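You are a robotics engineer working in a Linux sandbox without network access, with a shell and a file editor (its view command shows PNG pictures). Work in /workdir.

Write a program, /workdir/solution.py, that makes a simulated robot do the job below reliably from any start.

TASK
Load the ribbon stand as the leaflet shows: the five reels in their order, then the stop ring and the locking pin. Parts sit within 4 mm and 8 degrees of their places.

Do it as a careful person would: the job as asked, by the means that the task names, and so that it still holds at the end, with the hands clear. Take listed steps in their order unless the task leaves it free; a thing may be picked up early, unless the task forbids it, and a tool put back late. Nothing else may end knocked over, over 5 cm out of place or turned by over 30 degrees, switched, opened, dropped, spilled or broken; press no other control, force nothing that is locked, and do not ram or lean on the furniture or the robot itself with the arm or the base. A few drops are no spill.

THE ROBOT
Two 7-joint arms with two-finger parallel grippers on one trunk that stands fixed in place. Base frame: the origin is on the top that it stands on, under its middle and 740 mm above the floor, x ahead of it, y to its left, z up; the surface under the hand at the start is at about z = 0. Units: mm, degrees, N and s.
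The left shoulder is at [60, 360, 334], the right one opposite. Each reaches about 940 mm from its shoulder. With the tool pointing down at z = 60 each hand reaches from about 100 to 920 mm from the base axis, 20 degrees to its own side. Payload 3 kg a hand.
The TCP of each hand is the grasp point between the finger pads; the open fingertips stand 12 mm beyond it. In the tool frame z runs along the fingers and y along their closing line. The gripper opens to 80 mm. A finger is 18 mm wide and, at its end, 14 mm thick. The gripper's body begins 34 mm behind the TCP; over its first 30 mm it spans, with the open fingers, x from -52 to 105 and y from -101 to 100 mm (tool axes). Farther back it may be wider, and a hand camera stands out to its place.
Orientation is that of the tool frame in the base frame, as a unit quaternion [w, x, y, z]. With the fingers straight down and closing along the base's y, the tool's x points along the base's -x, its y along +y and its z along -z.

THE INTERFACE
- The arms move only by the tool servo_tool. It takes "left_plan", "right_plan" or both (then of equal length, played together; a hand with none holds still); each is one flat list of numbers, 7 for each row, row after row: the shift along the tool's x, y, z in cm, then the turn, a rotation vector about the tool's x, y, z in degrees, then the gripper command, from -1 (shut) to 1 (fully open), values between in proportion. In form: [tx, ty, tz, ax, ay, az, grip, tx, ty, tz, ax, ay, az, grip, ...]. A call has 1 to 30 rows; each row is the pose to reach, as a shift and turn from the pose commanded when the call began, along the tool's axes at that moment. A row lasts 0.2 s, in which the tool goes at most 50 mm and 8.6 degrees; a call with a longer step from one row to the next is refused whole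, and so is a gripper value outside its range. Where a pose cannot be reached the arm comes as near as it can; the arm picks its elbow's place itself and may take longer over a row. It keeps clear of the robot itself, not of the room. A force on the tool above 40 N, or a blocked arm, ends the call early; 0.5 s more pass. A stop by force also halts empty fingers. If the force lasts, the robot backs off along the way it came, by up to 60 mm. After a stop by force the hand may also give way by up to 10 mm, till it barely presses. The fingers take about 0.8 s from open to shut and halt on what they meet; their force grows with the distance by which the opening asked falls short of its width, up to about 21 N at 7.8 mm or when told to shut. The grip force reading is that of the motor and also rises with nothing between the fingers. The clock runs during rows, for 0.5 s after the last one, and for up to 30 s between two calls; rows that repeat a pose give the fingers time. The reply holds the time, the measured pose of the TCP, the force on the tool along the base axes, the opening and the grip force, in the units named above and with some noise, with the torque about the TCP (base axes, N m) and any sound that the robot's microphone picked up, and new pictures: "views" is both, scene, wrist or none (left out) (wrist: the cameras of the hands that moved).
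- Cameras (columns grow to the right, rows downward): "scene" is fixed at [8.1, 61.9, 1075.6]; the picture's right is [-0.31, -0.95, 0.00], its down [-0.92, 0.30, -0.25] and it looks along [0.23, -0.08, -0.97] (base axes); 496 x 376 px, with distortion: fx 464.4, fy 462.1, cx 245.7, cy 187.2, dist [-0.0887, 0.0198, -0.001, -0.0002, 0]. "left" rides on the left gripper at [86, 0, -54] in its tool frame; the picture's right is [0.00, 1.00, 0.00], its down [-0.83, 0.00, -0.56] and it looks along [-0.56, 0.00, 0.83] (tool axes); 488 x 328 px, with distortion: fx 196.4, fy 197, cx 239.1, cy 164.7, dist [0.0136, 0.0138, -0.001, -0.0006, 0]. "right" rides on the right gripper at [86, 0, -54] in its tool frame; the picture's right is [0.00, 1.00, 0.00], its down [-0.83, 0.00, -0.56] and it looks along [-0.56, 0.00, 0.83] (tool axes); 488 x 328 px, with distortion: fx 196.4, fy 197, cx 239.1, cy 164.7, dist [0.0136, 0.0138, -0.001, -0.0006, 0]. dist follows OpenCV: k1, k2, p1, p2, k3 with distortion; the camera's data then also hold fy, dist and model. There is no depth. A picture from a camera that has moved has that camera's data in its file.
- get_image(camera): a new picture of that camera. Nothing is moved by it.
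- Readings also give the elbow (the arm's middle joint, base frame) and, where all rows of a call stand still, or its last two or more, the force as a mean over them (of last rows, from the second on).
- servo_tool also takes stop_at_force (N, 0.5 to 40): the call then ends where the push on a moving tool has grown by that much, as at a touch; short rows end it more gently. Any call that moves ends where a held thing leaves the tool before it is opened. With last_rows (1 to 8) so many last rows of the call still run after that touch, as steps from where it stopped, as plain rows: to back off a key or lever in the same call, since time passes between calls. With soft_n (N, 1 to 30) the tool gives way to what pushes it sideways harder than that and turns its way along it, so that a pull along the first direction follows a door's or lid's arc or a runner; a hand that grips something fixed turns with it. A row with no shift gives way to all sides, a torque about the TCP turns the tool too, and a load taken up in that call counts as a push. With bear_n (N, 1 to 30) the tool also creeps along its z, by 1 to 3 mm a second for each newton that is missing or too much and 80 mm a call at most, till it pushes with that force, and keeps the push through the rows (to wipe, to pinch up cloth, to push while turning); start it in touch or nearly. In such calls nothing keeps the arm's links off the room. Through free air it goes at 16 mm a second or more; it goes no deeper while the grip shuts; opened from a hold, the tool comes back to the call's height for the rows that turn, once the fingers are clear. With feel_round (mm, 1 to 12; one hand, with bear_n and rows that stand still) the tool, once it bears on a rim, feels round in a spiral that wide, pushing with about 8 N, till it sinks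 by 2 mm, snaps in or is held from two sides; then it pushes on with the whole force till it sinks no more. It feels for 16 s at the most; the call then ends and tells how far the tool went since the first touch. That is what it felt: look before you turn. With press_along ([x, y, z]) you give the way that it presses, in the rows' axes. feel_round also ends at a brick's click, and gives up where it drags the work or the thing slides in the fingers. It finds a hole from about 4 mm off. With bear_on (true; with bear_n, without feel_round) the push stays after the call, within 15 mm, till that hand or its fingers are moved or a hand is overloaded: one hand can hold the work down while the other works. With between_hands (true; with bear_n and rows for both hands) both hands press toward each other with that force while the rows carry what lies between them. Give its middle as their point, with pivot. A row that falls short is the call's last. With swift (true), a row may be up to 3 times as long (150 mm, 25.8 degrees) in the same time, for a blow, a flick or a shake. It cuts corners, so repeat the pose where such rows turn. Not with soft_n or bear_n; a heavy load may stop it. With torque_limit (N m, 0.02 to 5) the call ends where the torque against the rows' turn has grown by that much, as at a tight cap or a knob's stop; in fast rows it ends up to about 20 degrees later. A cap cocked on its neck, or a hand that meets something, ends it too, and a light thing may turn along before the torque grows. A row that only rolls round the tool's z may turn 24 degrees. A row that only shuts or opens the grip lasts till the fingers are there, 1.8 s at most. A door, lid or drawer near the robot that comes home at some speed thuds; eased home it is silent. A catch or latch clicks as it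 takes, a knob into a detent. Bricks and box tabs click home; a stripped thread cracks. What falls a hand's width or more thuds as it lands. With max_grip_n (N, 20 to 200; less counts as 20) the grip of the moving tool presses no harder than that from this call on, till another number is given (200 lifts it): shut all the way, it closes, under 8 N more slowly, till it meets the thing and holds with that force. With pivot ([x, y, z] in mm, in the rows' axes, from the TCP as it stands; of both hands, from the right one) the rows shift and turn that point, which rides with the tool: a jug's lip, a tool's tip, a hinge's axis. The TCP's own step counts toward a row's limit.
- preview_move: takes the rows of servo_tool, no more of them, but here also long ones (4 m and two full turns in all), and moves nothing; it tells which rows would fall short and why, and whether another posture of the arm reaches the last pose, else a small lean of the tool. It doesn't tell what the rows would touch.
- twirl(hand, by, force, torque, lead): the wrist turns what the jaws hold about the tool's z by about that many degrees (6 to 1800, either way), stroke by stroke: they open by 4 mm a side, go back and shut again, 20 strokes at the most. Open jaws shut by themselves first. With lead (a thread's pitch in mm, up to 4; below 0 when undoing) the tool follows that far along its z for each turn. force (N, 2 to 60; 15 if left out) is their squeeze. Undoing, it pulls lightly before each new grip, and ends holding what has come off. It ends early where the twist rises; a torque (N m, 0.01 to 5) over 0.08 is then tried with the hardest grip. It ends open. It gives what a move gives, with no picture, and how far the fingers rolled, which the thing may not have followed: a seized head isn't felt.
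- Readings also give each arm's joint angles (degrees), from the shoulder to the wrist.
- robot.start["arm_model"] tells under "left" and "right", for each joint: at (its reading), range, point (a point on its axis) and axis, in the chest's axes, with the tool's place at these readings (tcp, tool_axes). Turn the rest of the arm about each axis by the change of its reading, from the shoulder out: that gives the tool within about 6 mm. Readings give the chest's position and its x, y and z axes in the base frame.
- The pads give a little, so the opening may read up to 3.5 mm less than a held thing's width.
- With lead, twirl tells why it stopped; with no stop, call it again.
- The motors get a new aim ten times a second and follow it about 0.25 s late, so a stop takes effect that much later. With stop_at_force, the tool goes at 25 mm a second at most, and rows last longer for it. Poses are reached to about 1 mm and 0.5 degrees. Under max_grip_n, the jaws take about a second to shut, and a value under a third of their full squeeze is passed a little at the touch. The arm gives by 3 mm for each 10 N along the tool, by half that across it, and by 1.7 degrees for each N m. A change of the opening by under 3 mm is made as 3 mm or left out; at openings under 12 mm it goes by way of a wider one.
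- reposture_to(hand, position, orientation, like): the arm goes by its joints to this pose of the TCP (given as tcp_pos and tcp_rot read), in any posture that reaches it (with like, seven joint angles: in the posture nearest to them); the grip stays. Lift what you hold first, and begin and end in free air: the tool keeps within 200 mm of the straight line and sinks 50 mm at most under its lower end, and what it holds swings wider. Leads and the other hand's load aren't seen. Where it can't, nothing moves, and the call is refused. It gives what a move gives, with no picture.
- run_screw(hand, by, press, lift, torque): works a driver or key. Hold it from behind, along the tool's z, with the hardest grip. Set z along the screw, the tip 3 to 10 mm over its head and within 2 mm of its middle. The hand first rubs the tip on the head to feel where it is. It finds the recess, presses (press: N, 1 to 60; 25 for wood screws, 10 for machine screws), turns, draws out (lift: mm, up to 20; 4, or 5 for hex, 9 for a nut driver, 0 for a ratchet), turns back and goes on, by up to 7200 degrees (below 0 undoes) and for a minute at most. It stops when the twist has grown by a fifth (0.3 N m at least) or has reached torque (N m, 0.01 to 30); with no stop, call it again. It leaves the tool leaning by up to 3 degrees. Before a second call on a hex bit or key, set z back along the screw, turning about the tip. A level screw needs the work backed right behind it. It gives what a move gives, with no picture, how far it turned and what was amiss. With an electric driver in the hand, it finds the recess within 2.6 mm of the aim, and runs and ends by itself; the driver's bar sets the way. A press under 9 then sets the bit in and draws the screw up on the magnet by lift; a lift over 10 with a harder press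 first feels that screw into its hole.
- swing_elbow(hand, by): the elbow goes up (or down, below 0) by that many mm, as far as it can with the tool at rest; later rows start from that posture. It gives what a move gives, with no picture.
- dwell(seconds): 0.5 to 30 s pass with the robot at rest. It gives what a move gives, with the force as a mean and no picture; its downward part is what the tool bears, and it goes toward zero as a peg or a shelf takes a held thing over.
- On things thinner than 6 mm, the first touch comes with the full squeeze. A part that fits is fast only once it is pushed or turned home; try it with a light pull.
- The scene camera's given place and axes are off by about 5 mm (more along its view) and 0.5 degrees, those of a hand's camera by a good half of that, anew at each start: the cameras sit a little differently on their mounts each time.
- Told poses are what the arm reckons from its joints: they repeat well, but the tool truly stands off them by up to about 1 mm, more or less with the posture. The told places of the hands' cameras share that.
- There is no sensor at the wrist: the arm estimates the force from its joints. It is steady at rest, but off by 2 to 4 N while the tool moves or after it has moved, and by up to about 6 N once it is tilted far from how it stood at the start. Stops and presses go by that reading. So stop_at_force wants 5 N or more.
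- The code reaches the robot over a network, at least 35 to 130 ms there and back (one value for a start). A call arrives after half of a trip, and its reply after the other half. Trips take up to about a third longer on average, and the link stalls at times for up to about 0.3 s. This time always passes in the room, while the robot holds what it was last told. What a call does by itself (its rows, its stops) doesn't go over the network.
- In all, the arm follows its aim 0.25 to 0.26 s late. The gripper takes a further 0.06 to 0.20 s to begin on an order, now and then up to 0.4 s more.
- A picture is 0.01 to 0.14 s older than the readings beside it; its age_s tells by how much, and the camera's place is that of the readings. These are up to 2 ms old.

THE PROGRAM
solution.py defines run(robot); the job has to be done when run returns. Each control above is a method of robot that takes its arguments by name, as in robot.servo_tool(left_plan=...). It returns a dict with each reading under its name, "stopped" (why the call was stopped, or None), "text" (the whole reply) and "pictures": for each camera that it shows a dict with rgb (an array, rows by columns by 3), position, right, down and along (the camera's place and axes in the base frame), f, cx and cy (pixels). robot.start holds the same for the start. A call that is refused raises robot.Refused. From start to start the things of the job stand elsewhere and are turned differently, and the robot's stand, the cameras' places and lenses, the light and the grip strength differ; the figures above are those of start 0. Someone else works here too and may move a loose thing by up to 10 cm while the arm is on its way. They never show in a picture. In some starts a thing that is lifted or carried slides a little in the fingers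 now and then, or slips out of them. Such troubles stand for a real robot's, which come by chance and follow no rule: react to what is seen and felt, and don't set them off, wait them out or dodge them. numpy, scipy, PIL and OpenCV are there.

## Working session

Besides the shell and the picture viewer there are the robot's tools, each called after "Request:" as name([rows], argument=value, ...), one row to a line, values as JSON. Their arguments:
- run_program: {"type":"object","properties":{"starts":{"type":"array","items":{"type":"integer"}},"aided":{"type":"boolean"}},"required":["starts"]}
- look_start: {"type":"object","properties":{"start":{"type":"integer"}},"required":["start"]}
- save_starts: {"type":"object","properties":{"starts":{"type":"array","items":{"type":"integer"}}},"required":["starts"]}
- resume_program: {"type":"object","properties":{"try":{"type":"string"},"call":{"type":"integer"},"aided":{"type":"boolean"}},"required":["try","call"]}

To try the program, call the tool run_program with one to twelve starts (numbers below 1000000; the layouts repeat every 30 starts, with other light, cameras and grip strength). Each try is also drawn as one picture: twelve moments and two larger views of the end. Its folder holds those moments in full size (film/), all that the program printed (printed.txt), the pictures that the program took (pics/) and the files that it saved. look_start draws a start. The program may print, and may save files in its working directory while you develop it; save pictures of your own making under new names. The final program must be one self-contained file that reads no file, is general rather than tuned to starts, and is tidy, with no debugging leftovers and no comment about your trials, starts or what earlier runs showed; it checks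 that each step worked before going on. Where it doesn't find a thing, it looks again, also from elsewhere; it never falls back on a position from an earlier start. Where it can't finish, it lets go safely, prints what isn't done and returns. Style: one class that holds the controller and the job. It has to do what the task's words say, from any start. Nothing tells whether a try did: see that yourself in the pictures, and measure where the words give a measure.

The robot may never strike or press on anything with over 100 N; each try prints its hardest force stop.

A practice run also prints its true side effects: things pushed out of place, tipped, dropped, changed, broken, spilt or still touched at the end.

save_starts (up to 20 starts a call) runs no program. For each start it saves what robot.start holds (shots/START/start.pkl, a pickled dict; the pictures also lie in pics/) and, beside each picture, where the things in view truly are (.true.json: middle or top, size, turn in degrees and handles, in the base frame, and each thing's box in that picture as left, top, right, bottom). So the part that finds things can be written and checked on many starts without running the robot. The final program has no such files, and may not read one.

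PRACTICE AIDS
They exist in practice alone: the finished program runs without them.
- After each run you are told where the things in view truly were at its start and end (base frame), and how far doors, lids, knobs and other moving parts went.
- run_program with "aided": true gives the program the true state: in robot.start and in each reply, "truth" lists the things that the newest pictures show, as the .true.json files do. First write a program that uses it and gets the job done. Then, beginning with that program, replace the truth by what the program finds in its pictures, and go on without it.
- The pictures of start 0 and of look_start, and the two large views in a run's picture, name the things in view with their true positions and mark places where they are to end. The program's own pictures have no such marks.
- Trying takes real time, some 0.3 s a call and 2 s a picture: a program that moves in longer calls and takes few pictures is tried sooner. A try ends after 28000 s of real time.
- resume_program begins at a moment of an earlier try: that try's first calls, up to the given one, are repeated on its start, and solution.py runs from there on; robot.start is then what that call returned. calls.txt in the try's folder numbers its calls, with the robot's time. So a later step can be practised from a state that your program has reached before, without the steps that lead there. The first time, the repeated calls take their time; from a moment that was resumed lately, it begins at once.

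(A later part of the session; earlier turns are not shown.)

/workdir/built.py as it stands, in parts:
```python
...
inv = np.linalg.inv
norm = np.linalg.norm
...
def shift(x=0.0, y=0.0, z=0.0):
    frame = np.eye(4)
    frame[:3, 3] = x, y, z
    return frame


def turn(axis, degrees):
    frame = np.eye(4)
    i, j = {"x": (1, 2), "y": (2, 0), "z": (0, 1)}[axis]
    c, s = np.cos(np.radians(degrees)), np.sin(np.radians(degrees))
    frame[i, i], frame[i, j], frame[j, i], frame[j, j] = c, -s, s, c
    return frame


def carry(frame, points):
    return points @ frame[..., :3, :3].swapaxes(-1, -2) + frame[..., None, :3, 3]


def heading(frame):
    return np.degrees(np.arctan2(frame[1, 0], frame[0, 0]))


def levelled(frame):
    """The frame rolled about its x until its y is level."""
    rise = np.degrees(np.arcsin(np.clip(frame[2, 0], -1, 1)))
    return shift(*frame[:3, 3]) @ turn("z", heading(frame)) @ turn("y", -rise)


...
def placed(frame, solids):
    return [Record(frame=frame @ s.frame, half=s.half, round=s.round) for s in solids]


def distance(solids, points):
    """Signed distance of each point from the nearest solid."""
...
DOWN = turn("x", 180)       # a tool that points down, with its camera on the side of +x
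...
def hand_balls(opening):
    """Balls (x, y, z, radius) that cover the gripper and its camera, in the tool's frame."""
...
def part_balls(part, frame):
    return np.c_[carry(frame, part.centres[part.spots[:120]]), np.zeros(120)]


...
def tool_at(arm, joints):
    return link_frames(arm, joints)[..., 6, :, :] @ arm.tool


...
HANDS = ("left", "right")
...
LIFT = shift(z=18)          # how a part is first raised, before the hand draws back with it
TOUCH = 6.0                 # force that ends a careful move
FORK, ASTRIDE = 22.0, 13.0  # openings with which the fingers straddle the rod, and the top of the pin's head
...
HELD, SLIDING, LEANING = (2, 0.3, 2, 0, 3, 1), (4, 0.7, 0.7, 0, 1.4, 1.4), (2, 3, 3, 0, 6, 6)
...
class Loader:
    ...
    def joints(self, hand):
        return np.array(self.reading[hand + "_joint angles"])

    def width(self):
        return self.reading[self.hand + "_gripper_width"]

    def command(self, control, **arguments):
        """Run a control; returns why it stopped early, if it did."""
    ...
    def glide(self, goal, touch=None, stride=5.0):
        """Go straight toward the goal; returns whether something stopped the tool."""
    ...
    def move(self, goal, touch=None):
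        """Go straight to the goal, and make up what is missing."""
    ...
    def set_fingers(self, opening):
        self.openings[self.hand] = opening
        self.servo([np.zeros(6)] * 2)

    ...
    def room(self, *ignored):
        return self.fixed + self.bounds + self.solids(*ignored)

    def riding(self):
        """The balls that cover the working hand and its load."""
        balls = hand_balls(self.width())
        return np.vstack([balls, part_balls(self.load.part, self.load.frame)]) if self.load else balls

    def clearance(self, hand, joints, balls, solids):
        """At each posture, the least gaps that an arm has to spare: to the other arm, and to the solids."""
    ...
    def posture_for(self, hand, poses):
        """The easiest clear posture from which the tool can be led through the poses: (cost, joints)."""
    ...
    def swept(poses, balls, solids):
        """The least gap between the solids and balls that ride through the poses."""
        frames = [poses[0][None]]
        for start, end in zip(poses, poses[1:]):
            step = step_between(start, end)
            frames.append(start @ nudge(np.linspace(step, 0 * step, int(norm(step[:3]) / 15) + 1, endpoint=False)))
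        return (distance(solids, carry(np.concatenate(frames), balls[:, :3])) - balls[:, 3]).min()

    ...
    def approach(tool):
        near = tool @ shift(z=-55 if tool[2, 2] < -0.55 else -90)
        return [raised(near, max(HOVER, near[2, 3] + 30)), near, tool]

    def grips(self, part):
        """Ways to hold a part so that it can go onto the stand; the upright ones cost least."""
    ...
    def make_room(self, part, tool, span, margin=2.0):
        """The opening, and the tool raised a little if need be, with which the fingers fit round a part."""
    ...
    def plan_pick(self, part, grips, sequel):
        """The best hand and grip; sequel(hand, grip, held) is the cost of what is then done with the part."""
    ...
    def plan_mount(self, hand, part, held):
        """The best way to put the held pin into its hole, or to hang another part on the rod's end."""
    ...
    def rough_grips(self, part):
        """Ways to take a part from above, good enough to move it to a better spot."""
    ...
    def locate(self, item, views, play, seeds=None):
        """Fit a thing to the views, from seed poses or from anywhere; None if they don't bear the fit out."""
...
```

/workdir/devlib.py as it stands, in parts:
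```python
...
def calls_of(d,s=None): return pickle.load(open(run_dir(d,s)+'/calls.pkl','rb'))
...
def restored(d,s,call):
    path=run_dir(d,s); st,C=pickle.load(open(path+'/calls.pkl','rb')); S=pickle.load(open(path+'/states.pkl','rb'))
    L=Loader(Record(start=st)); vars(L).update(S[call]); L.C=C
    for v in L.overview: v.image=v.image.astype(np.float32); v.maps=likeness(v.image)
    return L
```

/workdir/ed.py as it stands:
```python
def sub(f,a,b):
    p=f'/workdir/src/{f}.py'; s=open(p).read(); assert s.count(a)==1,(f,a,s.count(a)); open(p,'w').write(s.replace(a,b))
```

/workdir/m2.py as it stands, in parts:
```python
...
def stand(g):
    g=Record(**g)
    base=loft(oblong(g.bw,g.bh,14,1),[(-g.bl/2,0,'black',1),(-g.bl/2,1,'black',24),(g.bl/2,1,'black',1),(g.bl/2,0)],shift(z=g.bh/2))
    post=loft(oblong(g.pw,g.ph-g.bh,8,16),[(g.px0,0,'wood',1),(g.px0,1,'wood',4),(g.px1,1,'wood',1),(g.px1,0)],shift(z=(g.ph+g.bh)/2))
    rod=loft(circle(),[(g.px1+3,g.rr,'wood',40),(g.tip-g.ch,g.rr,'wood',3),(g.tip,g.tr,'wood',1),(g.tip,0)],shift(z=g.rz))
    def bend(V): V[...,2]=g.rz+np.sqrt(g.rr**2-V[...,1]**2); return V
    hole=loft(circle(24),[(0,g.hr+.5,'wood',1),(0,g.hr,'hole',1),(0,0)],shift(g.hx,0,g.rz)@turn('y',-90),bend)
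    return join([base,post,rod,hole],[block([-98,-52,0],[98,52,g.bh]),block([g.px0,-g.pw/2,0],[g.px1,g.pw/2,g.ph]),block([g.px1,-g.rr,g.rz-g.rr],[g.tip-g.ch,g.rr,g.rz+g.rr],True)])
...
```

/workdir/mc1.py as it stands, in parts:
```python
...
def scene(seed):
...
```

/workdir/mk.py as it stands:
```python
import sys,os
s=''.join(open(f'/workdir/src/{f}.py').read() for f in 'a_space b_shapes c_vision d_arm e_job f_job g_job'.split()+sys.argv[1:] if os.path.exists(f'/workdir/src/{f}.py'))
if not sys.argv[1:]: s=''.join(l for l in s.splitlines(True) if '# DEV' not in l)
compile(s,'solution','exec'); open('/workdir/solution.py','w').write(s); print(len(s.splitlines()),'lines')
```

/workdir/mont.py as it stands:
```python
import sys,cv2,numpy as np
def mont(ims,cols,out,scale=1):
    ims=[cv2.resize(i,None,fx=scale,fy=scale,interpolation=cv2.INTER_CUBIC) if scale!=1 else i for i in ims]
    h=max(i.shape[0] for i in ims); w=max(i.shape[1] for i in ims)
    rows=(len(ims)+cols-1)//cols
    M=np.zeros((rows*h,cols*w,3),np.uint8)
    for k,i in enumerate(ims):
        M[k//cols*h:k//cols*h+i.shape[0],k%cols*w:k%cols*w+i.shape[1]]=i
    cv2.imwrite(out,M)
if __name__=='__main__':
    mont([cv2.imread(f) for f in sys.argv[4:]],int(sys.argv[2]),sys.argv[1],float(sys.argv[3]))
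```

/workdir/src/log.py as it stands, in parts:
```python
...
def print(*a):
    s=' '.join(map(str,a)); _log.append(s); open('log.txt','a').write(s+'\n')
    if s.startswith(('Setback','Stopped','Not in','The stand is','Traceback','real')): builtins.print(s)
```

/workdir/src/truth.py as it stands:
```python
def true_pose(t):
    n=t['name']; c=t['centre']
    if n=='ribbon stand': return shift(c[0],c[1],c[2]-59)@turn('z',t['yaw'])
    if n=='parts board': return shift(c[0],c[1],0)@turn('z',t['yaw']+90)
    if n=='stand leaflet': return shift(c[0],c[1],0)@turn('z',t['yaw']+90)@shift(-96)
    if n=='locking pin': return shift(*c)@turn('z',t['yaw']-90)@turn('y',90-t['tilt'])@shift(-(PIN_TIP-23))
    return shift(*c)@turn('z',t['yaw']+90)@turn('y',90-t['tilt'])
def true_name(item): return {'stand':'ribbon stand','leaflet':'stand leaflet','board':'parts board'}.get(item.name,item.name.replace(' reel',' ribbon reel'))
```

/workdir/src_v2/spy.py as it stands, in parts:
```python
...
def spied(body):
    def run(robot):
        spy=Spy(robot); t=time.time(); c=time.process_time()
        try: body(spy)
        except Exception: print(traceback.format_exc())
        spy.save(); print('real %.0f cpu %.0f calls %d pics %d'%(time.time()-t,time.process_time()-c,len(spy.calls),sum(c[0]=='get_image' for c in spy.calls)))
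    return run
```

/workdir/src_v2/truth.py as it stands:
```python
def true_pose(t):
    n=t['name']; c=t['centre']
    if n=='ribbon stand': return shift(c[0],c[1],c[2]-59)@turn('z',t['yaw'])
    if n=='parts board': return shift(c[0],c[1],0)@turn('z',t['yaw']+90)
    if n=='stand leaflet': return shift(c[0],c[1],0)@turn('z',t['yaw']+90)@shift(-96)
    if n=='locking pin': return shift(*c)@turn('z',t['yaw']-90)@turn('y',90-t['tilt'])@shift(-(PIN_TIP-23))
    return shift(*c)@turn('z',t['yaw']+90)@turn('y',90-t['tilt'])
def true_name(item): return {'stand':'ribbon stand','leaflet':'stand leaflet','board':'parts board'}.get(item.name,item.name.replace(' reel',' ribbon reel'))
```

```bash
cd /workdir; grep -n -B6 -A3 "REFUSED" runs/027_start82/log.txt | cut -c1-200 | head -60; grep -n -B8 -A3 "fell short" runs/027_start73/log.txt | cut -c1-200
```

```text
144-Setback: the locking pin has moved.
145-[283] t539 pick locking pin left cost 9.9 key [35  0] open 36 tool z [ 5.5 -1.6 -8.2]
146-   [290] loose locking pin n1 share 0.84 ratio 0.92 area 282 [0.84, 0.85, 0.85, 0.84, 259.0, 260.0, 257.0, 260.0] d[ 0.6 -0.7 -0.   0.  -0.   0.2] ERR[ 1.  -0.2 -0.4] tilt 90.0/90
147-   [292] loose locking pin n2 share 0.87 ratio 0.96 area 1192 [0.87, 0.88, 0.88, 0.87, 1141.0, 1140.0, 1151.0, 1158.0] d[ 0.1 -0.1  0.6 -0.  -0.  -0.9] ERR[ 1.  -0.6  0.2] tilt 90.0/90
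148-   [294] loose locking pin n3 share 0.75 ratio 0.94 area 3323 [0.75, 0.75, 0.78, 0.76, 3112.0, 3118.0, 3090.0, 3100.0] d[-0.1  0.1  2.3 -0.   0.  -0.1] ERR[ 0.9 -0.5  2.4] tilt 90.0/90
149-[299] t570 insert_pin left cost 1.3
150:REFUSED reposture_to it found no way there; nothing moved
151-Setback: the robot refused a move: it found no way there; nothing moved.
152-[300] t570 insert_pin left cost 1.7
153:REFUSED reposture_to it found no way there; nothing moved
154-Setback: the robot refused a move: it found no way there; nothing moved.
155-[301] t570 insert_pin left cost 2.3
156:REFUSED reposture_to it found no way there; nothing moved
157-Setback: the robot refused a move: it found no way there; nothing moved.
158-[302] t570 insert_pin left cost 3.5
159:REFUSED reposture_to it found no way there; nothing moved
160-Setback: the robot refused a move: it found no way there; nothing moved.
161-[303] t570 set_down
162-   [308] glide STOP left [ -0.    0.1 -10.6] force [-0.7 -1.5  1.4]
11-   [14] loose* stop ring n4 share 0.86 ratio 0.21 area 459 [0.86, 0.87, 0.0, 0.0, 0.89, 0.89, 0.0, 0.0, 99.0, 98.0, 0.0, 0.0, 124.0, 122.0, 31.0, 103.0] ERR[-1.3 -1.7  1.8] tilt 90.0/90
12-   [14] loose* locking pin n4 share 0.74 ratio 0.67 area 301 [0.74, 0.75, 0.75, 0.77, 0.78, 0.78, 0.58, 0.61, 203.0, 203.0, 203.0, 203.0, 200.0, 201.0, 161.0, 160.0] ERR[-1.2 -2.2  2.6] tilt 90.0/9
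13-[14] t19 pick red reel left cost 0.5 key [0 0] open 72 tool z [  0.   0. -10.]
14-   [18] loose red reel n1 share 0.87 ratio 0.63 area 2138 [0.87, 0.87, 0.88, 0.9, 1350.0, 1345.0, 1349.0, 1335.0] d[ 2.6  3.3 -3.6  0.  -0.4 -0.4] ERR[-0.1  0.3  1.8] tilt 90.2/90
15-   [20] loose red reel n2 share 0.85 ratio 0.58 area 7248 [0.85, 0.85, 0.85, 0.85, 4230.0, 4219.0, 4258.0, 4258.0] d[ 0.7  0.4 -2.2 -0.   0.4 -0. ] ERR[ 0.2 -0.4 -0.4] tilt 89.8/90
16-  [21] text: ['left hand out of reach, approached as far as the arm can: row 9 (row 9: the arm is stretched; short by 6.0 mm and 0.0 degrees)']
17-  [22] text: ['left hand out of reach, approached as far as the arm can: row 3 (row 3: the arm is stretched; short by 6.0 mm and 0.0 degrees)']
18-  [23] text: ['left hand out of reach, approached as far as the arm can: row 2 (row 2: the arm is stretched; short by 4.0 mm and 0.0 degrees)']
19:Setback: the hand fell short of its goal.
20-[25] t53 pick red reel left cost 2.9 key [0 0] open 72 tool z [ 2.1 -0.  -9.8]
21-   [28] loose red reel n1 share 0.86 ratio 0.66 area 2113 [0.86, 0.87, 0.86, 0.86, 1390.0, 1391.0, 1391.0, 1392.0] d[-0.  -0.1  0.2  0.  -0.2 -0.2] ERR[ 0.1 -0.4 -0.2] tilt 90.1/90
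22-   [30] loose red reel n2 share 0.88 ratio 0.58 area 7460 [0.88, 0.87, 0.88, 0.88, 4332.0, 4335.0, 4331.0, 4311.0] d[-0.2  0.3  0.4  0.   0.   0.2] ERR[ 0.4 -0.2  0.2] tilt 90.1/90
```

```bash
cd /workdir; export OMP_NUM_THREADS=1 OPENBLAS_NUM_THREADS=1; (nohup python3 mc1.py "range(0,200)" > v/mc0.txt 2>&1 &) ; cat > s8.py <<'E'
from devlib import *
np.set_printoptions(suppress=True,linewidth=190,precision=1)
st,C=calls_of(27,82)
for i in range(295,310):
    n,k,r=C[i]
    if n=='reposture_to': print(i+1,n,np.array(k['position']),np.array(k['like']),r if isinstance(r,str) else np.array(r['left_joint angles']))
    elif not isinstance(r,str): print(i+1,n,np.array(r['left_tcp_pos']),np.array(r['left_joint angles']),np.array(r['right_joint angles']))
print(st['arm_model']['left']['range'])
L=restored(27,82,299); arm=L.arms['left']; a=L.joints('left')
for i in range(299,303):
    b=np.array(C[i][1]['like']); line=np.linspace(a,b,11); T=tool_at(arm,line); print(T[:,:3,3].T, L.clearance('left',line,L.riding(),L.room()).T)
st,C=calls_of(27,73)
for i in (17,18,20,21,22,23): print(np.array(C[i][2]['left_joint angles']))
E
python3 s8.py
```

```text
296 servo_tool [497.9 342.5  15.9] [ 21.2  26.  -15.7 141.1 150.   23.8  23.1] [  0.2 -45.   -0.1 100.    0.  125.    0. ]
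297 servo_tool [497.8 342.   34.7] [ 21.1  22.6 -15.4 142.1 148.5  21.4  24.2] [  0.2 -45.   -0.1 100.    0.  125.    0. ]
298 servo_tool [467.6 351.4  78.5] [ 20.7  11.5 -16.2 149.3 146.3  17.7  24. ] [  0.2 -45.   -0.1 100.    0.  125.    0. ]
299 servo_tool [468.2 351.7 175.5] [ 22.   -6.4 -12.9 153.5 124.8   3.8  47.5] [  0.2 -45.   -0.1 100.    0.  125.    0. ]
300 reposture_to [506.2  26.5 217.7] [ 32.5   9.1  -5.7 131.5  76.3  49.6 -53.9] it found no way there; nothing moved
301 reposture_to [506.2  26.5 217.7] [ 32.5   9.1  -5.7 131.5  76.3  49.6 -53.9] it found no way there; nothing moved
302 reposture_to [485.7 -18.8 220.5] [ 35.6  12.2  -4.9 125.8  67.2  54.7 -60.9] it found no way there; nothing moved
303 reposture_to [316.  -29.3 197.5] [  37.7    9.6    1.5  134.    56.8   71.1 -142.5] it found no way there; nothing moved
304 reposture_to [527.7 281.8 195.8] [ 20.6  -3.3 -10.1 149.5  68.8  20.3  16.8] [ 25.2  -3.4 -14.7 149.6  68.3  20.3  17.4]
305 reposture_to [496.2 255.8 171.7] [ 19.1  -0.2  -7.3 145.6  12.8  36.9 -14. ] [ 24.2  -0.4 -12.3 145.7  12.7  36.9 -13.8]
306 reposture_to [500.  336.7 175. ] [ 17.7   2.9  -4.4 141.6 -43.3  53.4 -44.7] [ 25.1   2.8 -11.8 141.7 -42.8  53.2 -45.1]
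307 servo_tool [499.9 336.7  22.5] [ 24.1  27.1 -12.9 137.  -51.9  36.5 -30.1] [  0.2 -45.   -0.1 100.    0.  125.    0. ]
308 servo_tool [500.  336.6  15.7] [ 24.1  28.2 -12.9 136.6 -52.3  35.9 -29.4] [  0.2 -45.   -0.1 100.    0.  125.    0. ]
309 servo_tool [500.  336.6  15.7] [ 24.1  28.2 -12.9 136.6 -52.3  35.9 -29.4] [  0.2 -45.   -0.1 100.    0.  125.    0. ]
310 servo_tool [500.  336.6  15.6] [ 24.1  28.2 -12.9 136.6 -52.3  35.9 -29.4] [  0.2 -45.   -0.1 100.    0.  125.    0. ]
[[-164.0, 164.0], [-99.0, 99.0], [-164.0, 164.0], [6.0, 174.0], [-164.0, 164.0], [-33.0, 179.0], [-209.0, 119.0]]
[[467.9 493.8 515.2 531.5 542.7 548.5 549.1 544.7 535.7 522.7 506.2]
 [351.7 323.8 292.6 258.8 223.5 187.4 151.5 116.7  83.8  53.5  26.5]
 [175.9 182.8 189.8 196.3 202.3 207.4 211.6 214.8 216.8 217.8 217.7]] [[395.  395.4 395.9 396.4 397.  397.5 398.1 396.3 391.9 386.2 356.8]
 [107.6 114.4  92.   64.1  47.3  32.2  37.1  40.8  32.6  20.8  14.6]]
[[467.9 493.8 515.2 531.5 542.7 548.5 549.1 544.7 535.7 522.7 506.2]
 [351.7 323.8 292.6 258.8 223.5 187.4 151.5 116.7  83.8  53.5  26.5]
 [175.9 182.8 189.8 196.3 202.3 207.4 211.6 214.8 216.8 217.8 217.7]] [[395.  395.4 395.9 396.4 397.  397.5 398.1 396.3 391.9 386.2 356.8]
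 [107.6 114.4  92.   64.1  47.3  32.2  37.1  40.8  32.6  20.8  14.6]]
[[467.9 498.8 523.4 541.2 551.8 555.3 552.  542.5 527.5 508.2 485.7]
 [351.7 318.7 281.3 240.7 198.3 155.5 113.8  74.5  38.8   7.4 -18.8]
 [175.9 184.8 193.6 201.8 208.9 214.8 219.1 221.8 222.8 222.3 220.5]] [[395.  395.6 396.2 396.9 397.6 398.4 394.9 389.5 377.9 346.4 313.4]
 [107.6 116.3  81.8  50.4  35.1  32.1  38.5  34.2  21.2  14.8  16.2]]
[[467.9 495.1 512.1 517.8 512.1 495.7 469.8 436.5 398.  356.9 316. ]
 [351.7 307.7 258.2 205.8 153.4 104.   60.   23.5  -3.9 -21.5 -29.3]
 [175.9 182.5 188.6 193.8 197.7 200.1 201.1 201.  200.  198.6 197.5]] [[395.  395.7 396.4 397.2 398.1 397.  345.2 307.3 275.8 269.3 240.1]
 [107.6 112.3  72.8  54.8  62.   52.2  37.   44.5  66.5  64.6  40.8]]Traceback (most recent call last):
  File "/workdir/s8.py", line 13, in <module>
    for i in (17,18,20,21,22,23): print(np.array(C[i][2]['left_joint angles']))
                                                 ~~~~~~~^^^^^^^^^^^^^^^^^^^^^
KeyError: 'left_joint angles'
```

```bash
cd /workdir; grep -l REFUSED runs/0{1[2-9],2?}_*/log.txt; cat src/resume.py; cat src/x5.py | head -40; python3 - <<'E'
import pickle,numpy as np
st,C=pickle.load(open('runs/027_start73/calls.pkl','rb'))
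for i in (14,15,16,18,20,21,22,23): print(i+1,C[i][0],C[i][2].get('left_joint angles'),C[i][2].get('left_tcp_pos'),C[i][1].get('like'))
E
```

```text
runs/027_start82/log.txt


def resumed(robot):
    global BASE
    import os
    path,call=open('/workdir/resume.txt').read().split(); BASE=int(call)
    L=Loader.__new__(Loader); vars(L).update(pickle.load(open(path+'/states.pkl','rb'))[BASE]); L.robot=robot; L.viewpoints=itertools.cycle(VIEWPOINTS[1:]+VIEWPOINTS[:1])
    for v in L.overview: v.image=v.image.astype(np.float32); v.maps=likeness(v.image)
    L.park_both=lambda: None
    L=logged(L,robot)
    try: L.run()
    finally: save_states()
run=spied(resumed)


def body(robot):
    L=logged(Loader(robot),robot); L.park_both(); L.survey()
    for p in L.parts[:-1]: p.home=True
    rel=L.release; got={}
    def fake():
        if L.pin.on_rod: got['tool']=L.tool(); raise StopIteration
        rel()
    L.release=fake
    try:
        for _ in range(12):
            try: L.advance()
            except RuntimeError as e: L.setbacks+=1; print('Setback',e)
    except StopIteration: pass
    T=got['tool']; w=L.load.width; L.load=None; rng=np.random.default_rng(1); out={}
    S=inv(L.stand.pose); builtins.print('tool y',(S@T)[:2,1],'z',(S@T)[:3,2])
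    def tilt(): return robot.truth['locking pin']['tilt']
    for k in range(36):
        v=k%3; a=tilt(); b=-1
        if v==2: L.move(shift(z=1.0)@L.tool())
        if v: L.set_fingers(w+3); b=tilt()
        ww=L.width()
        L.set_fingers(w+10); out.setdefault(v,[]).append('%d>%d>%d'%(a,b,tilt()))
        L.move(T); L.set_fingers(0.); L.move(shift(z=5)@T)
        if L.width()<10: builtins.print('lost'); break
        off=rng.uniform(-.8,.8,2); L.glide(shift(off[0],off[1],-4)@T,TOUCH,stride=1)
    for v in out: builtins.print(v,' '.join(out[v]))
    builtins.print(ww,w)
    L.set_fingers(w+10); L.move(T@shift(z=-30))
run=spied(body)
15 reposture_to [44.9, 23.3, 4.4, 84.0, 5.8, 85.2, 2.1] [460.9, -130.7, 336.8] [45.82086806244522, 23.323616563969097, 3.19794060135811, 83.91661963703511, 6.240899844967361, 85.20375753482739, 1.5696929782064153]
16 reposture_to [64.6, 65.1, 3.5, 38.6, -3.2, 76.7, -24.5] [385.4, -371.7, 175.2] [65.14173612489044, 65.1472331279382, 2.2958812027162208, 38.433239274070225, -2.218200310065279, 76.60751506965477, -24.560614043587172]
17 servo_tool [64.6, 65.0, 3.5, 38.7, -3.2, 76.6, -24.5] [385.6, -371.7, 175.1] None
19 servo_tool [64.5, 72.4, 3.6, 36.9, -3.6, 70.4, -24.5] [389.2, -374.6, 95.5] None
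21 servo_tool [65.2, 79.3, 2.4, 29.6, -2.6, 71.2, -25.2] [388.4, -373.4, 58.2] None
22 servo_tool [65.3, 84.0, 2.5, 22.4, -2.7, 73.6, -25.3] [388.0, -372.3, 48.6] None
23 servo_tool [65.3, 82.4, 2.4, 25.8, -2.7, 71.9, -25.3] [388.1, -372.6, 45.2] None
24 servo_tool [65.7, 72.4, 0.7, 36.7, -0.8, 70.9, -25.5] [388.0, -374.1, 96.0] Nonegrep: runs/01[2-9]_*/log.txt: No such file or directory
```

```bash
cd /workdir; cat > src/x6.py <<'E'


def body(robot):
    L=Loader.__new__(Loader); vars(L).update(pickle.load(open('/workdir/runs/027_start82/states.pkl','rb'))[299]); L.robot=robot
    a=L.joints('left'); b=np.array([32.5,9.1,-5.7,131.5,76.3,49.6,-53.9])
    def go(j):
        tool=tool_at(L.arms['left'],j); x,y,z,w=Rotation.from_matrix(tool[:3,:3]).as_quat()
        try: L.command(robot.reposture_to,hand='left',position=tool[:3,3].tolist(),orientation=[w,x,y,z],like=j.tolist()); builtins.print('ok',j,L.joints('left')); return True
        except RuntimeError as e: builtins.print('no',j,e)
    for f in (1,.9,.8,.7,.6,.5,.4,.3,.2,.1):
        if go(a+(b-a)*f): break
    go(b)
run=spied(body)
E
python3 mk.py truth spy log x6
```

```text
1546 lines
```

Request:
resume_program(try="027_start82", call=299, aided=true)

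```text
start 82: the program ran to its end; ended at 576 s after 3 calls; force stops 0; side effects: ribbons pin is still touched; picture: runs/028_start82/film.png
truly, at the start (base frame, mm): ribbon stand middle [249.0, -21.0, 59.0], turned -10.0 degrees; red ribbon reel middle [392.0, -330.0, 39.0], turned 179.0 degrees; gold ribbon reel middle [277.0, 169.0, 39.0], turned -174.0 degrees; green ribbon reel middle [308.0, -240.0, 39.0], turned 179.0 degrees; pink ribbon reel middle [357.0, 268.0, 39.0], turned -174.0 degrees; blue ribbon reel middle [222.0, -329.0, 39.0], turned 179.0 degrees; stop ring middle [192.0, 160.0, 30.0], turned -174.0 degrees; locking pin middle [284.0, 30.0, 16.0], turned -30.0 degrees; stand leaflet middle [565.0, -30.0, 133.0], turned -90.0 degrees; parts board middle [277.0, 219.0, 8.0], turned -84.0 degrees
truly, at the end (base frame, mm): ribbon stand middle [249.0, -21.0, 59.0], turned -10.0 degrees; red ribbon reel middle [188.0, -11.0, 95.0], turned 80.0 degrees; gold ribbon reel middle [210.0, -15.0, 95.0], turned -100.0 degrees; green ribbon reel middle [233.0, -18.0, 95.0], turned 80.0 degrees; pink ribbon reel middle [256.0, -22.0, 95.0], turned -99.0 degrees; blue ribbon reel middle [278.0, -26.0, 95.0], turned 80.0 degrees; stop ring middle [297.0, -29.0, 95.0], turned -100.0 degrees; locking pin middle [495.0, 19.0, 206.0], turned -85.0 degrees; stand leaflet middle [565.0, -30.0, 133.0], turned -90.0 degrees; parts board middle [277.0, 219.0, 8.0], turned -84.0 degrees; parts board middle [307.0, -284.0, 8.0], turned -91.0 degrees
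no [ 32.5   9.1  -5.7 131.5  76.3  49.6 -53.9] the robot refused a move: it found no way there; nothing moved
ok [ 31.5   7.6  -6.4 133.7  81.2  45.  -43.8] [ 28.4   7.6  -3.3 133.7  81.1  44.7 -44. ]
ok [ 32.5   9.1  -5.7 131.5  76.3  49.6 -53.9] [ 29.    9.1  -2.1 131.5  75.8  49.2 -53.5]
real 4 cpu 0 calls 3 pics 0
```

```bash
cd /workdir; export OMP_NUM_THREADS=1 OPENBLAS_NUM_THREADS=1; python3 - <<'E'
from ed import sub
sub('e_job','''        try:
            self.reading = control(**arguments)
        except self.robot.Refused as refusal:
            raise RuntimeError(f"the robot refused a move: {refusal}") from None
        if self.load and self.width() < self.load.width - 4:
            part, self.load, self.stale = self.load.part, None, True
            part.pose = None
            raise RuntimeError(f"the {part.name} slipped out of the fingers")
''','''        self.reading = control(**arguments)
        if self.load and self.width() < self.load.width - 4:
            lost, self.load, self.stale = self.load, None, True
            lost.part.pose = None
            self.set_fingers(lost.width + 3)
            raise RuntimeError(f"the {lost.part.name} slipped out of the fingers")
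''')
sub('e_job','''                tool = tool_at(self.arms[hand], joints)
                x, y, z, w = Rotation.from_matrix(tool[:3, :3]).as_quat()
                if self.command(self.robot.reposture_to, hand=hand, position=tool[:3, 3].tolist(),
                                orientation=[w, x, y, z], like=joints.tolist()):
                    raise RuntimeError("the arm met something on its way")
''','''                self.swing(joints)
''')
sub('e_job','''    def travel(self, hand, goal):''','''    def swing(self, joints, splits=2):
        """Turn the working arm's joints to a posture; a refused move is tried again in halves."""
        tool = tool_at(self.arms[self.hand], joints)
        x, y, z, w = Rotation.from_matrix(tool[:3, :3]).as_quat()
        try:
            if self.command(self.robot.reposture_to, hand=self.hand, position=tool[:3, 3].tolist(),
                            orientation=[w, x, y, z], like=joints.tolist()):
                raise RuntimeError("the arm met something on its way")
        except self.robot.Refused:
            if not splits:
                raise
            for half in ((self.joints(self.hand) + joints) / 2, joints):
                self.swing(half, splits - 1)

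    def travel(self, hand, goal):''')
sub('e_job','''        self.openings[self.hand] = opening
''','''        self.openings[self.hand] = min(80.0, opening)
''')
sub('g_job','''self.set_fingers(min(80.0, width + slack))''','''self.set_fingers(width + slack)''')
sub('g_job','''            except RuntimeError as trouble:
                self.setbacks += 1''','''            except (RuntimeError, self.robot.Refused) as trouble:
                self.setbacks += 1''')
sub('g_job','''            except RuntimeError as trouble:
                print(f"Stopped''','''            except (RuntimeError, self.robot.Refused) as trouble:
                print(f"Stopped''')
sub('g_job','''        self.move(shift(z=6) @ plan.tool, touch=TOUCH + 2)
        self.glide(shift(z=-12) @ plan.tool, TOUCH, stride=1.5)
''','''        self.move(shift(z=30) @ plan.tool, touch=TOUCH + 2)
        self.glide(shift(z=-12) @ plan.tool, TOUCH, stride=1.5)
''')
sub('g_job','''        plan = self.plan_mount(self.hand, part, self.load.frame)
        if plan.cost == np.inf or self.setbacks > self.load.setbacks + 3:
''','''        plan = self.plan_mount(self.hand, part, self.load.frame)
        by_the_tips = norm(self.load.frame[:3, 3]) > 14
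        if plan.cost == np.inf or by_the_tips or self.setbacks > self.load.setbacks + 3:
''')
sub('f_job','''            pose = self.locate(part, [view], HELD, [view.tool @ self.load.frame])
''','''            slides = [shift(x, 0, z) for x in (0, 6, -6, 12, -12) for z in (0, 6, 12, 18, 24, -6)]
            pose = self.locate(part, [view], HELD, view.tool @ slides @ self.load.frame)
''')
sub('d_arm','''    return Record(zero=np.array(model["at"]), limits=np.array(model["range"]).T, axes=axes,''','''    limits = np.array(model["range"]).T
    limits[0, 3] = 30       # here the elbow is all but straight
    return Record(zero=np.array(model["at"]), limits=limits, axes=axes,''')
E
grep -n "limits=limits" -A2 src/d_arm.py; wc -l v/mc0.txt; grep NONE v/mc0.txt
```

```text
49:    return Record(zero=np.array(model["at"]), limits=limits, axes=axes, points=points, tool=tool,
50-                  twists=twists, links=links, centres=centres, radii=radii, base=column + foot)
51-
191 v/mc0.txt
15 s57 blue reel rim [  65. -100.   28.] in stand [118.  66.] direct inf rough inf drag inf NONE t4
16 s46 pink reel rim [ 245. -115.   40.] in stand [48.  9.] direct inf rough inf drag inf NONE t3
17 s52 stop ring flat [207.  61.   6.] in stand [-55.  75.] direct inf rough inf drag inf NONE t14
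35 s33 green reel rim [ 268. -142.   40.] in stand [61. -1.] direct inf rough inf drag inf NONE t3
39 s59 pink reel rim [205. -20.  40.] in stand [ 48. -26.] direct inf rough inf drag inf NONE t3
40 s46 stop ring rim [264. -99.  30.] in stand [24.  7.] direct inf rough inf drag inf NONE t5
41 s49 locking pin rim [168. -70.  10.] in stand [109. -18.] direct inf rough inf drag inf NONE t10
45 s57 blue reel rim [147. -99.  40.] in stand [56. 12.] direct inf rough inf drag inf NONE t5
58 s45 green reel rim [111. -43.  28.] in stand [135.  95.] direct inf rough inf drag inf NONE t3
68 s44 pink reel rim [298. -53.  40.] in stand [71.  2.] direct inf rough inf drag inf NONE t5
70 s49 green reel rim [ 204. -108.   40.] in stand [59. -1.] direct inf rough inf drag inf NONE t3
74 s35 locking pin rim [303. -54.  22.] in stand [ 32. -23.] direct inf rough inf drag inf NONE t11
76 s46 stop ring flat [ 237. -116.   18.] in stand [55.  6.] direct inf rough inf drag inf NONE t19
80 s57 stop ring flat [129. -22.   6.] in stand [121. -35.] direct inf rough inf drag inf NONE t19
84 s49 stop ring rim [ 73. -49.  18.] in stand [202.   8.] direct inf rough inf drag inf NONE t4
88 s45 gold reel rim [153.  31.  28.] in stand [144.  10.] direct inf rough inf drag inf NONE t3
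91 s52 gold reel rim [293. -60.  40.] in stand [ 51. -29.] direct inf rough inf drag inf NONE t5
125 s43 stop ring flat [375. -66.  18.] in stand [58. 21.] direct inf rough inf drag inf NONE t23
127 s45 red reel flat [144.   3.  13.] in stand [135.  38.] direct inf rough inf drag inf NONE t15
128 s51 blue reel flat [338. -53.  25.] in stand [-16. -11.] direct inf rough inf drag inf NONE t19
143 s57 green reel rim [ 143. -115.   40.] in stand [49. 26.] direct inf rough inf drag inf NONE t3
161 s59 pink reel rim [202. -37.  40.] in stand [45. -8.] direct inf rough inf drag inf NONE t3
173 s54 red reel rim [ 236. -104.   40.] in stand [59.  1.] direct inf rough inf drag inf NONE t3
174 s40 locking pin rim [117. -47.  10.] in stand [120.  25.] direct inf rough inf drag inf NONE t9
179 s59 locking pin rim [118. -25.  10.] in stand [128.   9.] direct inf rough inf drag inf NONE t8
183 s59 locking pin rim [215. -61.  22.] in stand [25.  9.] direct inf rough inf drag inf NONE t13
184 s40 red reel rim [187. -92.  40.] in stand [37. 23.] direct inf rough inf drag inf NONE t3
```

```bash
cd /workdir; export OMP_NUM_THREADS=1 OPENBLAS_NUM_THREADS=1; cat > mc2.py <<'E'
from mc1 import *
seeds=[int(l.split()[0]) for l in open('v/mc0.txt') if 'NONE' in l]
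def plan_shove(self,part):
    now,solids,hand=part.pose,self.room(part),hand_balls(ASTRIDE)
    balls,own=part_balls(part,np.eye(4)),placed(now,part.solids)
    floor=carry(now,part.centres)[:,2].min(); grips=[]
    def openness(p):
        p=p*[1,1,0]; return min(distance(solids[1:],p+[0,0,floor+8]),80)+min(distance(solids[1:],p+[0,0,110]),170)
    for way,length in itertools.product(range(0,360,20),(35,60)):
        frame=shift(now[0,3],now[1,3],floor+10)@turn('z',way); pull=shift(*frame[:3,0]*length)
        gain=openness((pull@now)[:3,3])-openness(now[:3,3])
        if gain<10 or self.swept([shift(z=3)@now,shift(z=3)@pull@now],balls,solids)<0: continue
        for yaw,pitch,rise in itertools.product(range(0,360,30),(0,20,35,50,65),(0,1)):
            tool=frame@shift(z=rise*(now[2,3]-floor))@turn('z',yaw)@turn('y',-pitch)@DOWN@shift(z=-12)
            backs=np.arange(5,60,3.)
            free=(distance(own,carry(tool,hand[:,:3])-backs[:,None,None]*frame[:3,0])-hand[:,3]).min(1)>4
            if not free.any(): continue
            tool=shift(*-backs[free.argmax()]*frame[:3,0])@tool
            if self.swept([tool,shift(*frame[:3,0]*5)@pull@tool],hand,solids)>2 and self.swept(self.approach(tool),hand,solids+own)>2:
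                grips.append(Record(cost=pitch/15+6-gain/20+rise,key=(way,length,yaw,pitch,rise,round(gain)),frame=now,tool=tool,span=ASTRIDE-16,pull=pull))
    best=Record(cost=np.inf)
    for g in sorted(grips,key=lambda g:g.cost):
        if g.cost+1>best.cost: break
        for h in HANDS:
            c,j=self.posture_for(h,self.approach(g.tool)+[g.pull@g.tool])
            if g.cost+c<best.cost: best=Record(cost=g.cost+c,hand=h,grip=g)
    best.n=len(grips); return best
if __name__=='__main__':
  for seed in seeds[int(sys.argv[1])::2]:
    s,L,p,flat=scene(seed); t=time.process_time(); out='%d s%d %s %s %s in stand %s'%(seed,s,p.name,'flat' if flat else 'rim',p.pose[:3,3],(inv(L.stand.pose)@p.pose)[:2,3])
    for k in range(3):
        b=plan_shove(L,p); out+=' | shove %.1f n%d'%(b.cost,b.n)
        if b.cost==np.inf: break
        P=b.grip.pull@p.pose; p.pose=P; c=L.plan_pick(p,L.rough_grips(p),lambda *a:0).cost; out+=' %s then %.1f'%(b.grip.key,c)
        if c<np.inf: break
    print(out,'t%.0f'%(time.process_time()-t),flush=True)
E
time (python3 mc2.py 0 > v/a0.txt & python3 mc2.py 1 > v/a1.txt; wait); cat v/a0.txt v/a1.txt | sort -n
```

```text
15 s57 blue reel rim [  65. -100.   28.] in stand [118.  66.] | shove inf n0 t2
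16 s46 pink reel rim [ 245. -115.   40.] in stand [48.  9.] | shove 8.7 n29 (160, 60, 300, 50, 0, 26) then 3.8 t7
17 s52 stop ring flat [207.  61.   6.] in stand [-55.  75.] | shove inf n0 t1
35 s33 green reel rim [ 268. -142.   40.] in stand [61. -1.] | shove 8.9 n85 (180, 60, 270, 50, 1, 48) then 1.7 t8
39 s59 pink reel rim [205. -20.  40.] in stand [ 48. -26.] | shove 9.8 n1 (160, 60, 90, 50, 1, 21) then inf | shove 10.7 n4 (160, 35, 90, 50, 1, 16) then inf | shove inf n0 t9
40 s46 stop ring rim [264. -99.  30.] in stand [24.  7.] | shove 11.8 n3 (180, 35, 300, 65, 1, 17) then inf | shove inf n7 t14
41 s49 locking pin rim [168. -70.  10.] in stand [109. -18.] | shove inf n0 t4
45 s57 blue reel rim [147. -99.  40.] in stand [56. 12.] | shove inf n0 t3
58 s45 green reel rim [111. -43.  28.] in stand [135.  95.] | shove 8.5 n25 (280, 35, 240, 35, 1, 55) then 3.3 t4
68 s44 pink reel rim [298. -53.  40.] in stand [71.  2.] | shove 7.0 n135 (160, 60, 270, 50, 0, 65) then 4.5 t6
70 s49 green reel rim [ 204. -108.   40.] in stand [59. -1.] | shove 8.5 n32 (160, 60, 90, 50, 1, 49) then 4.2 t10
74 s35 locking pin rim [303. -54.  22.] in stand [ 32. -23.] | shove 11.5 n1 (160, 35, 90, 65, 1, 14) then 11.7 t10
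76 s46 stop ring flat [ 237. -116.   18.] in stand [55.  6.] | shove inf n0 t4
80 s57 stop ring flat [129. -22.   6.] in stand [121. -35.] | shove inf n0 t0
84 s49 stop ring rim [ 73. -49.  18.] in stand [202.   8.] | shove inf n0 t4
88 s45 gold reel rim [153.  31.  28.] in stand [144.  10.] | shove inf n0 t0
91 s52 gold reel rim [293. -60.  40.] in stand [ 51. -29.] | shove 6.0 n31 (240, 60, 270, 50, 0, 81) then 5.6 t5
125 s43 stop ring flat [375. -66.  18.] in stand [58. 21.] | shove inf n0 t5
127 s45 red reel flat [144.   3.  13.] in stand [135.  38.] | shove inf n0 t1
128 s51 blue reel flat [338. -53.  25.] in stand [-16. -11.] | shove inf n1 t4
143 s57 green reel rim [ 143. -115.   40.] in stand [49. 26.] | shove inf n0 t3
161 s59 pink reel rim [202. -37.  40.] in stand [45. -8.] | shove 10.9 n3 (180, 60, 90, 50, 1, 18) then inf | shove inf n0 t12
173 s54 red reel rim [ 236. -104.   40.] in stand [59.  1.] | shove 7.9 n101 (220, 60, 60, 50, 0, 45) then 2.4 t6
174 s40 locking pin rim [117. -47.  10.] in stand [120.  25.] | shove inf n0 t2
179 s59 locking pin rim [118. -25.  10.] in stand [128.   9.] | shove inf n0 t2
183 s59 locking pin rim [215. -61.  22.] in stand [25.  9.] | shove inf n1 t5
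184 s40 red reel rim [187. -92.  40.] in stand [37. 23.] | shove 11.0 n3 (180, 35, 60, 65, 1, 18) then inf | shove inf n6 t8
196 s37 locking pin rim [374. -92.  22.] in stand [-45.   2.] | shove inf n0 t3
real	1m21.550s
user	2m23.855s
sys	0m0.303s
```

```bash
cd /workdir; export OMP_NUM_THREADS=1 OPENBLAS_NUM_THREADS=1; cat > mc3.py <<'E'
from mc1 import *
seeds=[int(l.split()[0]) for l in open('v/mc0.txt') if 'NONE' in l]
def rough(self, part):
        lying = abs(part.pose[2, 0]) < 0.7
        frame = levelled(part.pose @ turn("z", 180 * (part is not self.pin and part.pose[2, 0] > 0)))
        points = carry(part.pose, part.centres)
        grips = []
        for yaw, pitch, aside in itertools.product(range(0,360,10), (0, 20, -20, 35, -35, 50, -50, 65, -65), (0, 3, -3, 6, -6)):
            tool = shift(*frame[:3, 3]) @ turn("z", heading(frame) + yaw) @ shift(aside) @ turn("y", pitch) @ DOWN
            x, y, _ = carry(inv(tool), points).T
            between = y[np.abs(x) < 11]
            twist = lying and part is not self.pin and abs(yaw%180-90)<=40
            if not twist and np.ptp(between) > np.ptp(y[np.abs(x) < 5]) + 3:
                continue
            aslant, endwise = np.abs(np.sin(np.radians([2 * yaw, yaw]))) * lying
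            cost = abs(pitch) / 15 + abs(aside) / 4 + 4 * aslant + (6 if part is self.pin else 1) * endwise
            grips.append(Record(cost=cost, key=(yaw, pitch), frame=frame, span=np.ptp(between),
                                tool=tool @ shift(y=(between.min() + between.max()) / 2)))
        return sorted(grips, key=lambda grip: grip.cost)
for seed in seeds[int(sys.argv[1])::2]:
    s,L,p,flat=scene(seed); t=time.process_time(); out='%d s%d %s %s %s in stand %s'%(seed,s,p.name,'flat' if flat else 'rim',p.pose[:3,3],(inv(L.stand.pose)@p.pose)[:2,3])
    G=rough(L,p); n=[0,0,0,0]
    for g in G:
        o,T=L.make_room(p,g.tool,g.span)
        if T is None: continue
        n[0]+=1
        if L.swept([LIFT@q for q in L.approach(T)],part_balls(p,inv(T)@g.frame),L.room(p))<-1: continue
        n[1]+=1
    b=L.plan_pick(p,G,lambda *a:0)
    print(out,n[:2],'cost %.1f'%b.cost,b.grip.key if b.cost<np.inf else '','t%.0f'%(time.process_time()-t),flush=True)
E
time (python3 mc3.py 0 > v/a0.txt & python3 mc3.py 1 > v/a1.txt; wait); cat v/a0.txt v/a1.txt | sort -n
```

```text
15 s57 blue reel rim [  65. -100.   28.] in stand [118.  66.] [61, 61] cost inf  t31
16 s46 pink reel rim [ 245. -115.   40.] in stand [48.  9.] [36, 30] cost 8.5 (40, -50) t28
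17 s52 stop ring flat [207.  61.   6.] in stand [-55.  75.] [0, 0] cost inf  t37
35 s33 green reel rim [ 268. -142.   40.] in stand [61. -1.] [87, 31] cost 23.0 (240, -65) t30
39 s59 pink reel rim [205. -20.  40.] in stand [ 48. -26.] [28, 28] cost 5.9 (340, -35) t21
40 s46 stop ring rim [264. -99.  30.] in stand [24.  7.] [3, 3] cost 11.2 (80, -65) t30
41 s49 locking pin rim [168. -70.  10.] in stand [109. -18.] [0, 0] cost inf  t13
45 s57 blue reel rim [147. -99.  40.] in stand [56. 12.] [1, 1] cost inf  t28
58 s45 green reel rim [111. -43.  28.] in stand [135.  95.] [60, 60] cost 22.4 (70, -65) t31
68 s44 pink reel rim [298. -53.  40.] in stand [71.  2.] [121, 89] cost 8.4 (200, -65) t23
70 s49 green reel rim [ 204. -108.   40.] in stand [59. -1.] [24, 19] cost 9.7 (100, -65) t26
74 s35 locking pin rim [303. -54.  22.] in stand [ 32. -23.] [0, 0] cost inf  t13
76 s46 stop ring flat [ 237. -116.   18.] in stand [55.  6.] [0, 0] cost inf  t30
80 s57 stop ring flat [129. -22.   6.] in stand [121. -35.] [0, 0] cost inf  t31
84 s49 stop ring rim [ 73. -49.  18.] in stand [202.   8.] [0, 0] cost inf  t27
88 s45 gold reel rim [153.  31.  28.] in stand [144.  10.] [41, 41] cost 4.7 (340, 0) t15
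91 s52 gold reel rim [293. -60.  40.] in stand [ 51. -29.] [87, 87] cost 6.2 (170, -50) t17
125 s43 stop ring flat [375. -66.  18.] in stand [58. 21.] [0, 0] cost inf  t29
127 s45 red reel flat [144.   3.  13.] in stand [135.  38.] [0, 0] cost inf  t21
128 s51 blue reel flat [338. -53.  25.] in stand [-16. -11.] [0, 0] cost inf  t21
143 s57 green reel rim [ 143. -115.   40.] in stand [49. 26.] [15, 15] cost inf  t25
161 s59 pink reel rim [202. -37.  40.] in stand [45. -8.] [8, 8] cost 8.6 (200, -50) t20
173 s54 red reel rim [ 236. -104.   40.] in stand [59.  1.] [70, 4] cost inf  t24
174 s40 locking pin rim [117. -47.  10.] in stand [120.  25.] [0, 0] cost inf  t11
179 s59 locking pin rim [118. -25.  10.] in stand [128.   9.] [0, 0] cost inf  t10
183 s59 locking pin rim [215. -61.  22.] in stand [25.  9.] [0, 0] cost inf  t11
184 s40 red reel rim [187. -92.  40.] in stand [37. 23.] [63, 63] cost inf  t24
196 s37 locking pin rim [374. -92.  22.] in stand [-45.   2.] [0, 0] cost inf  t11
real	5m39.180s
user	10m37.784s
sys	0m0.653s
```

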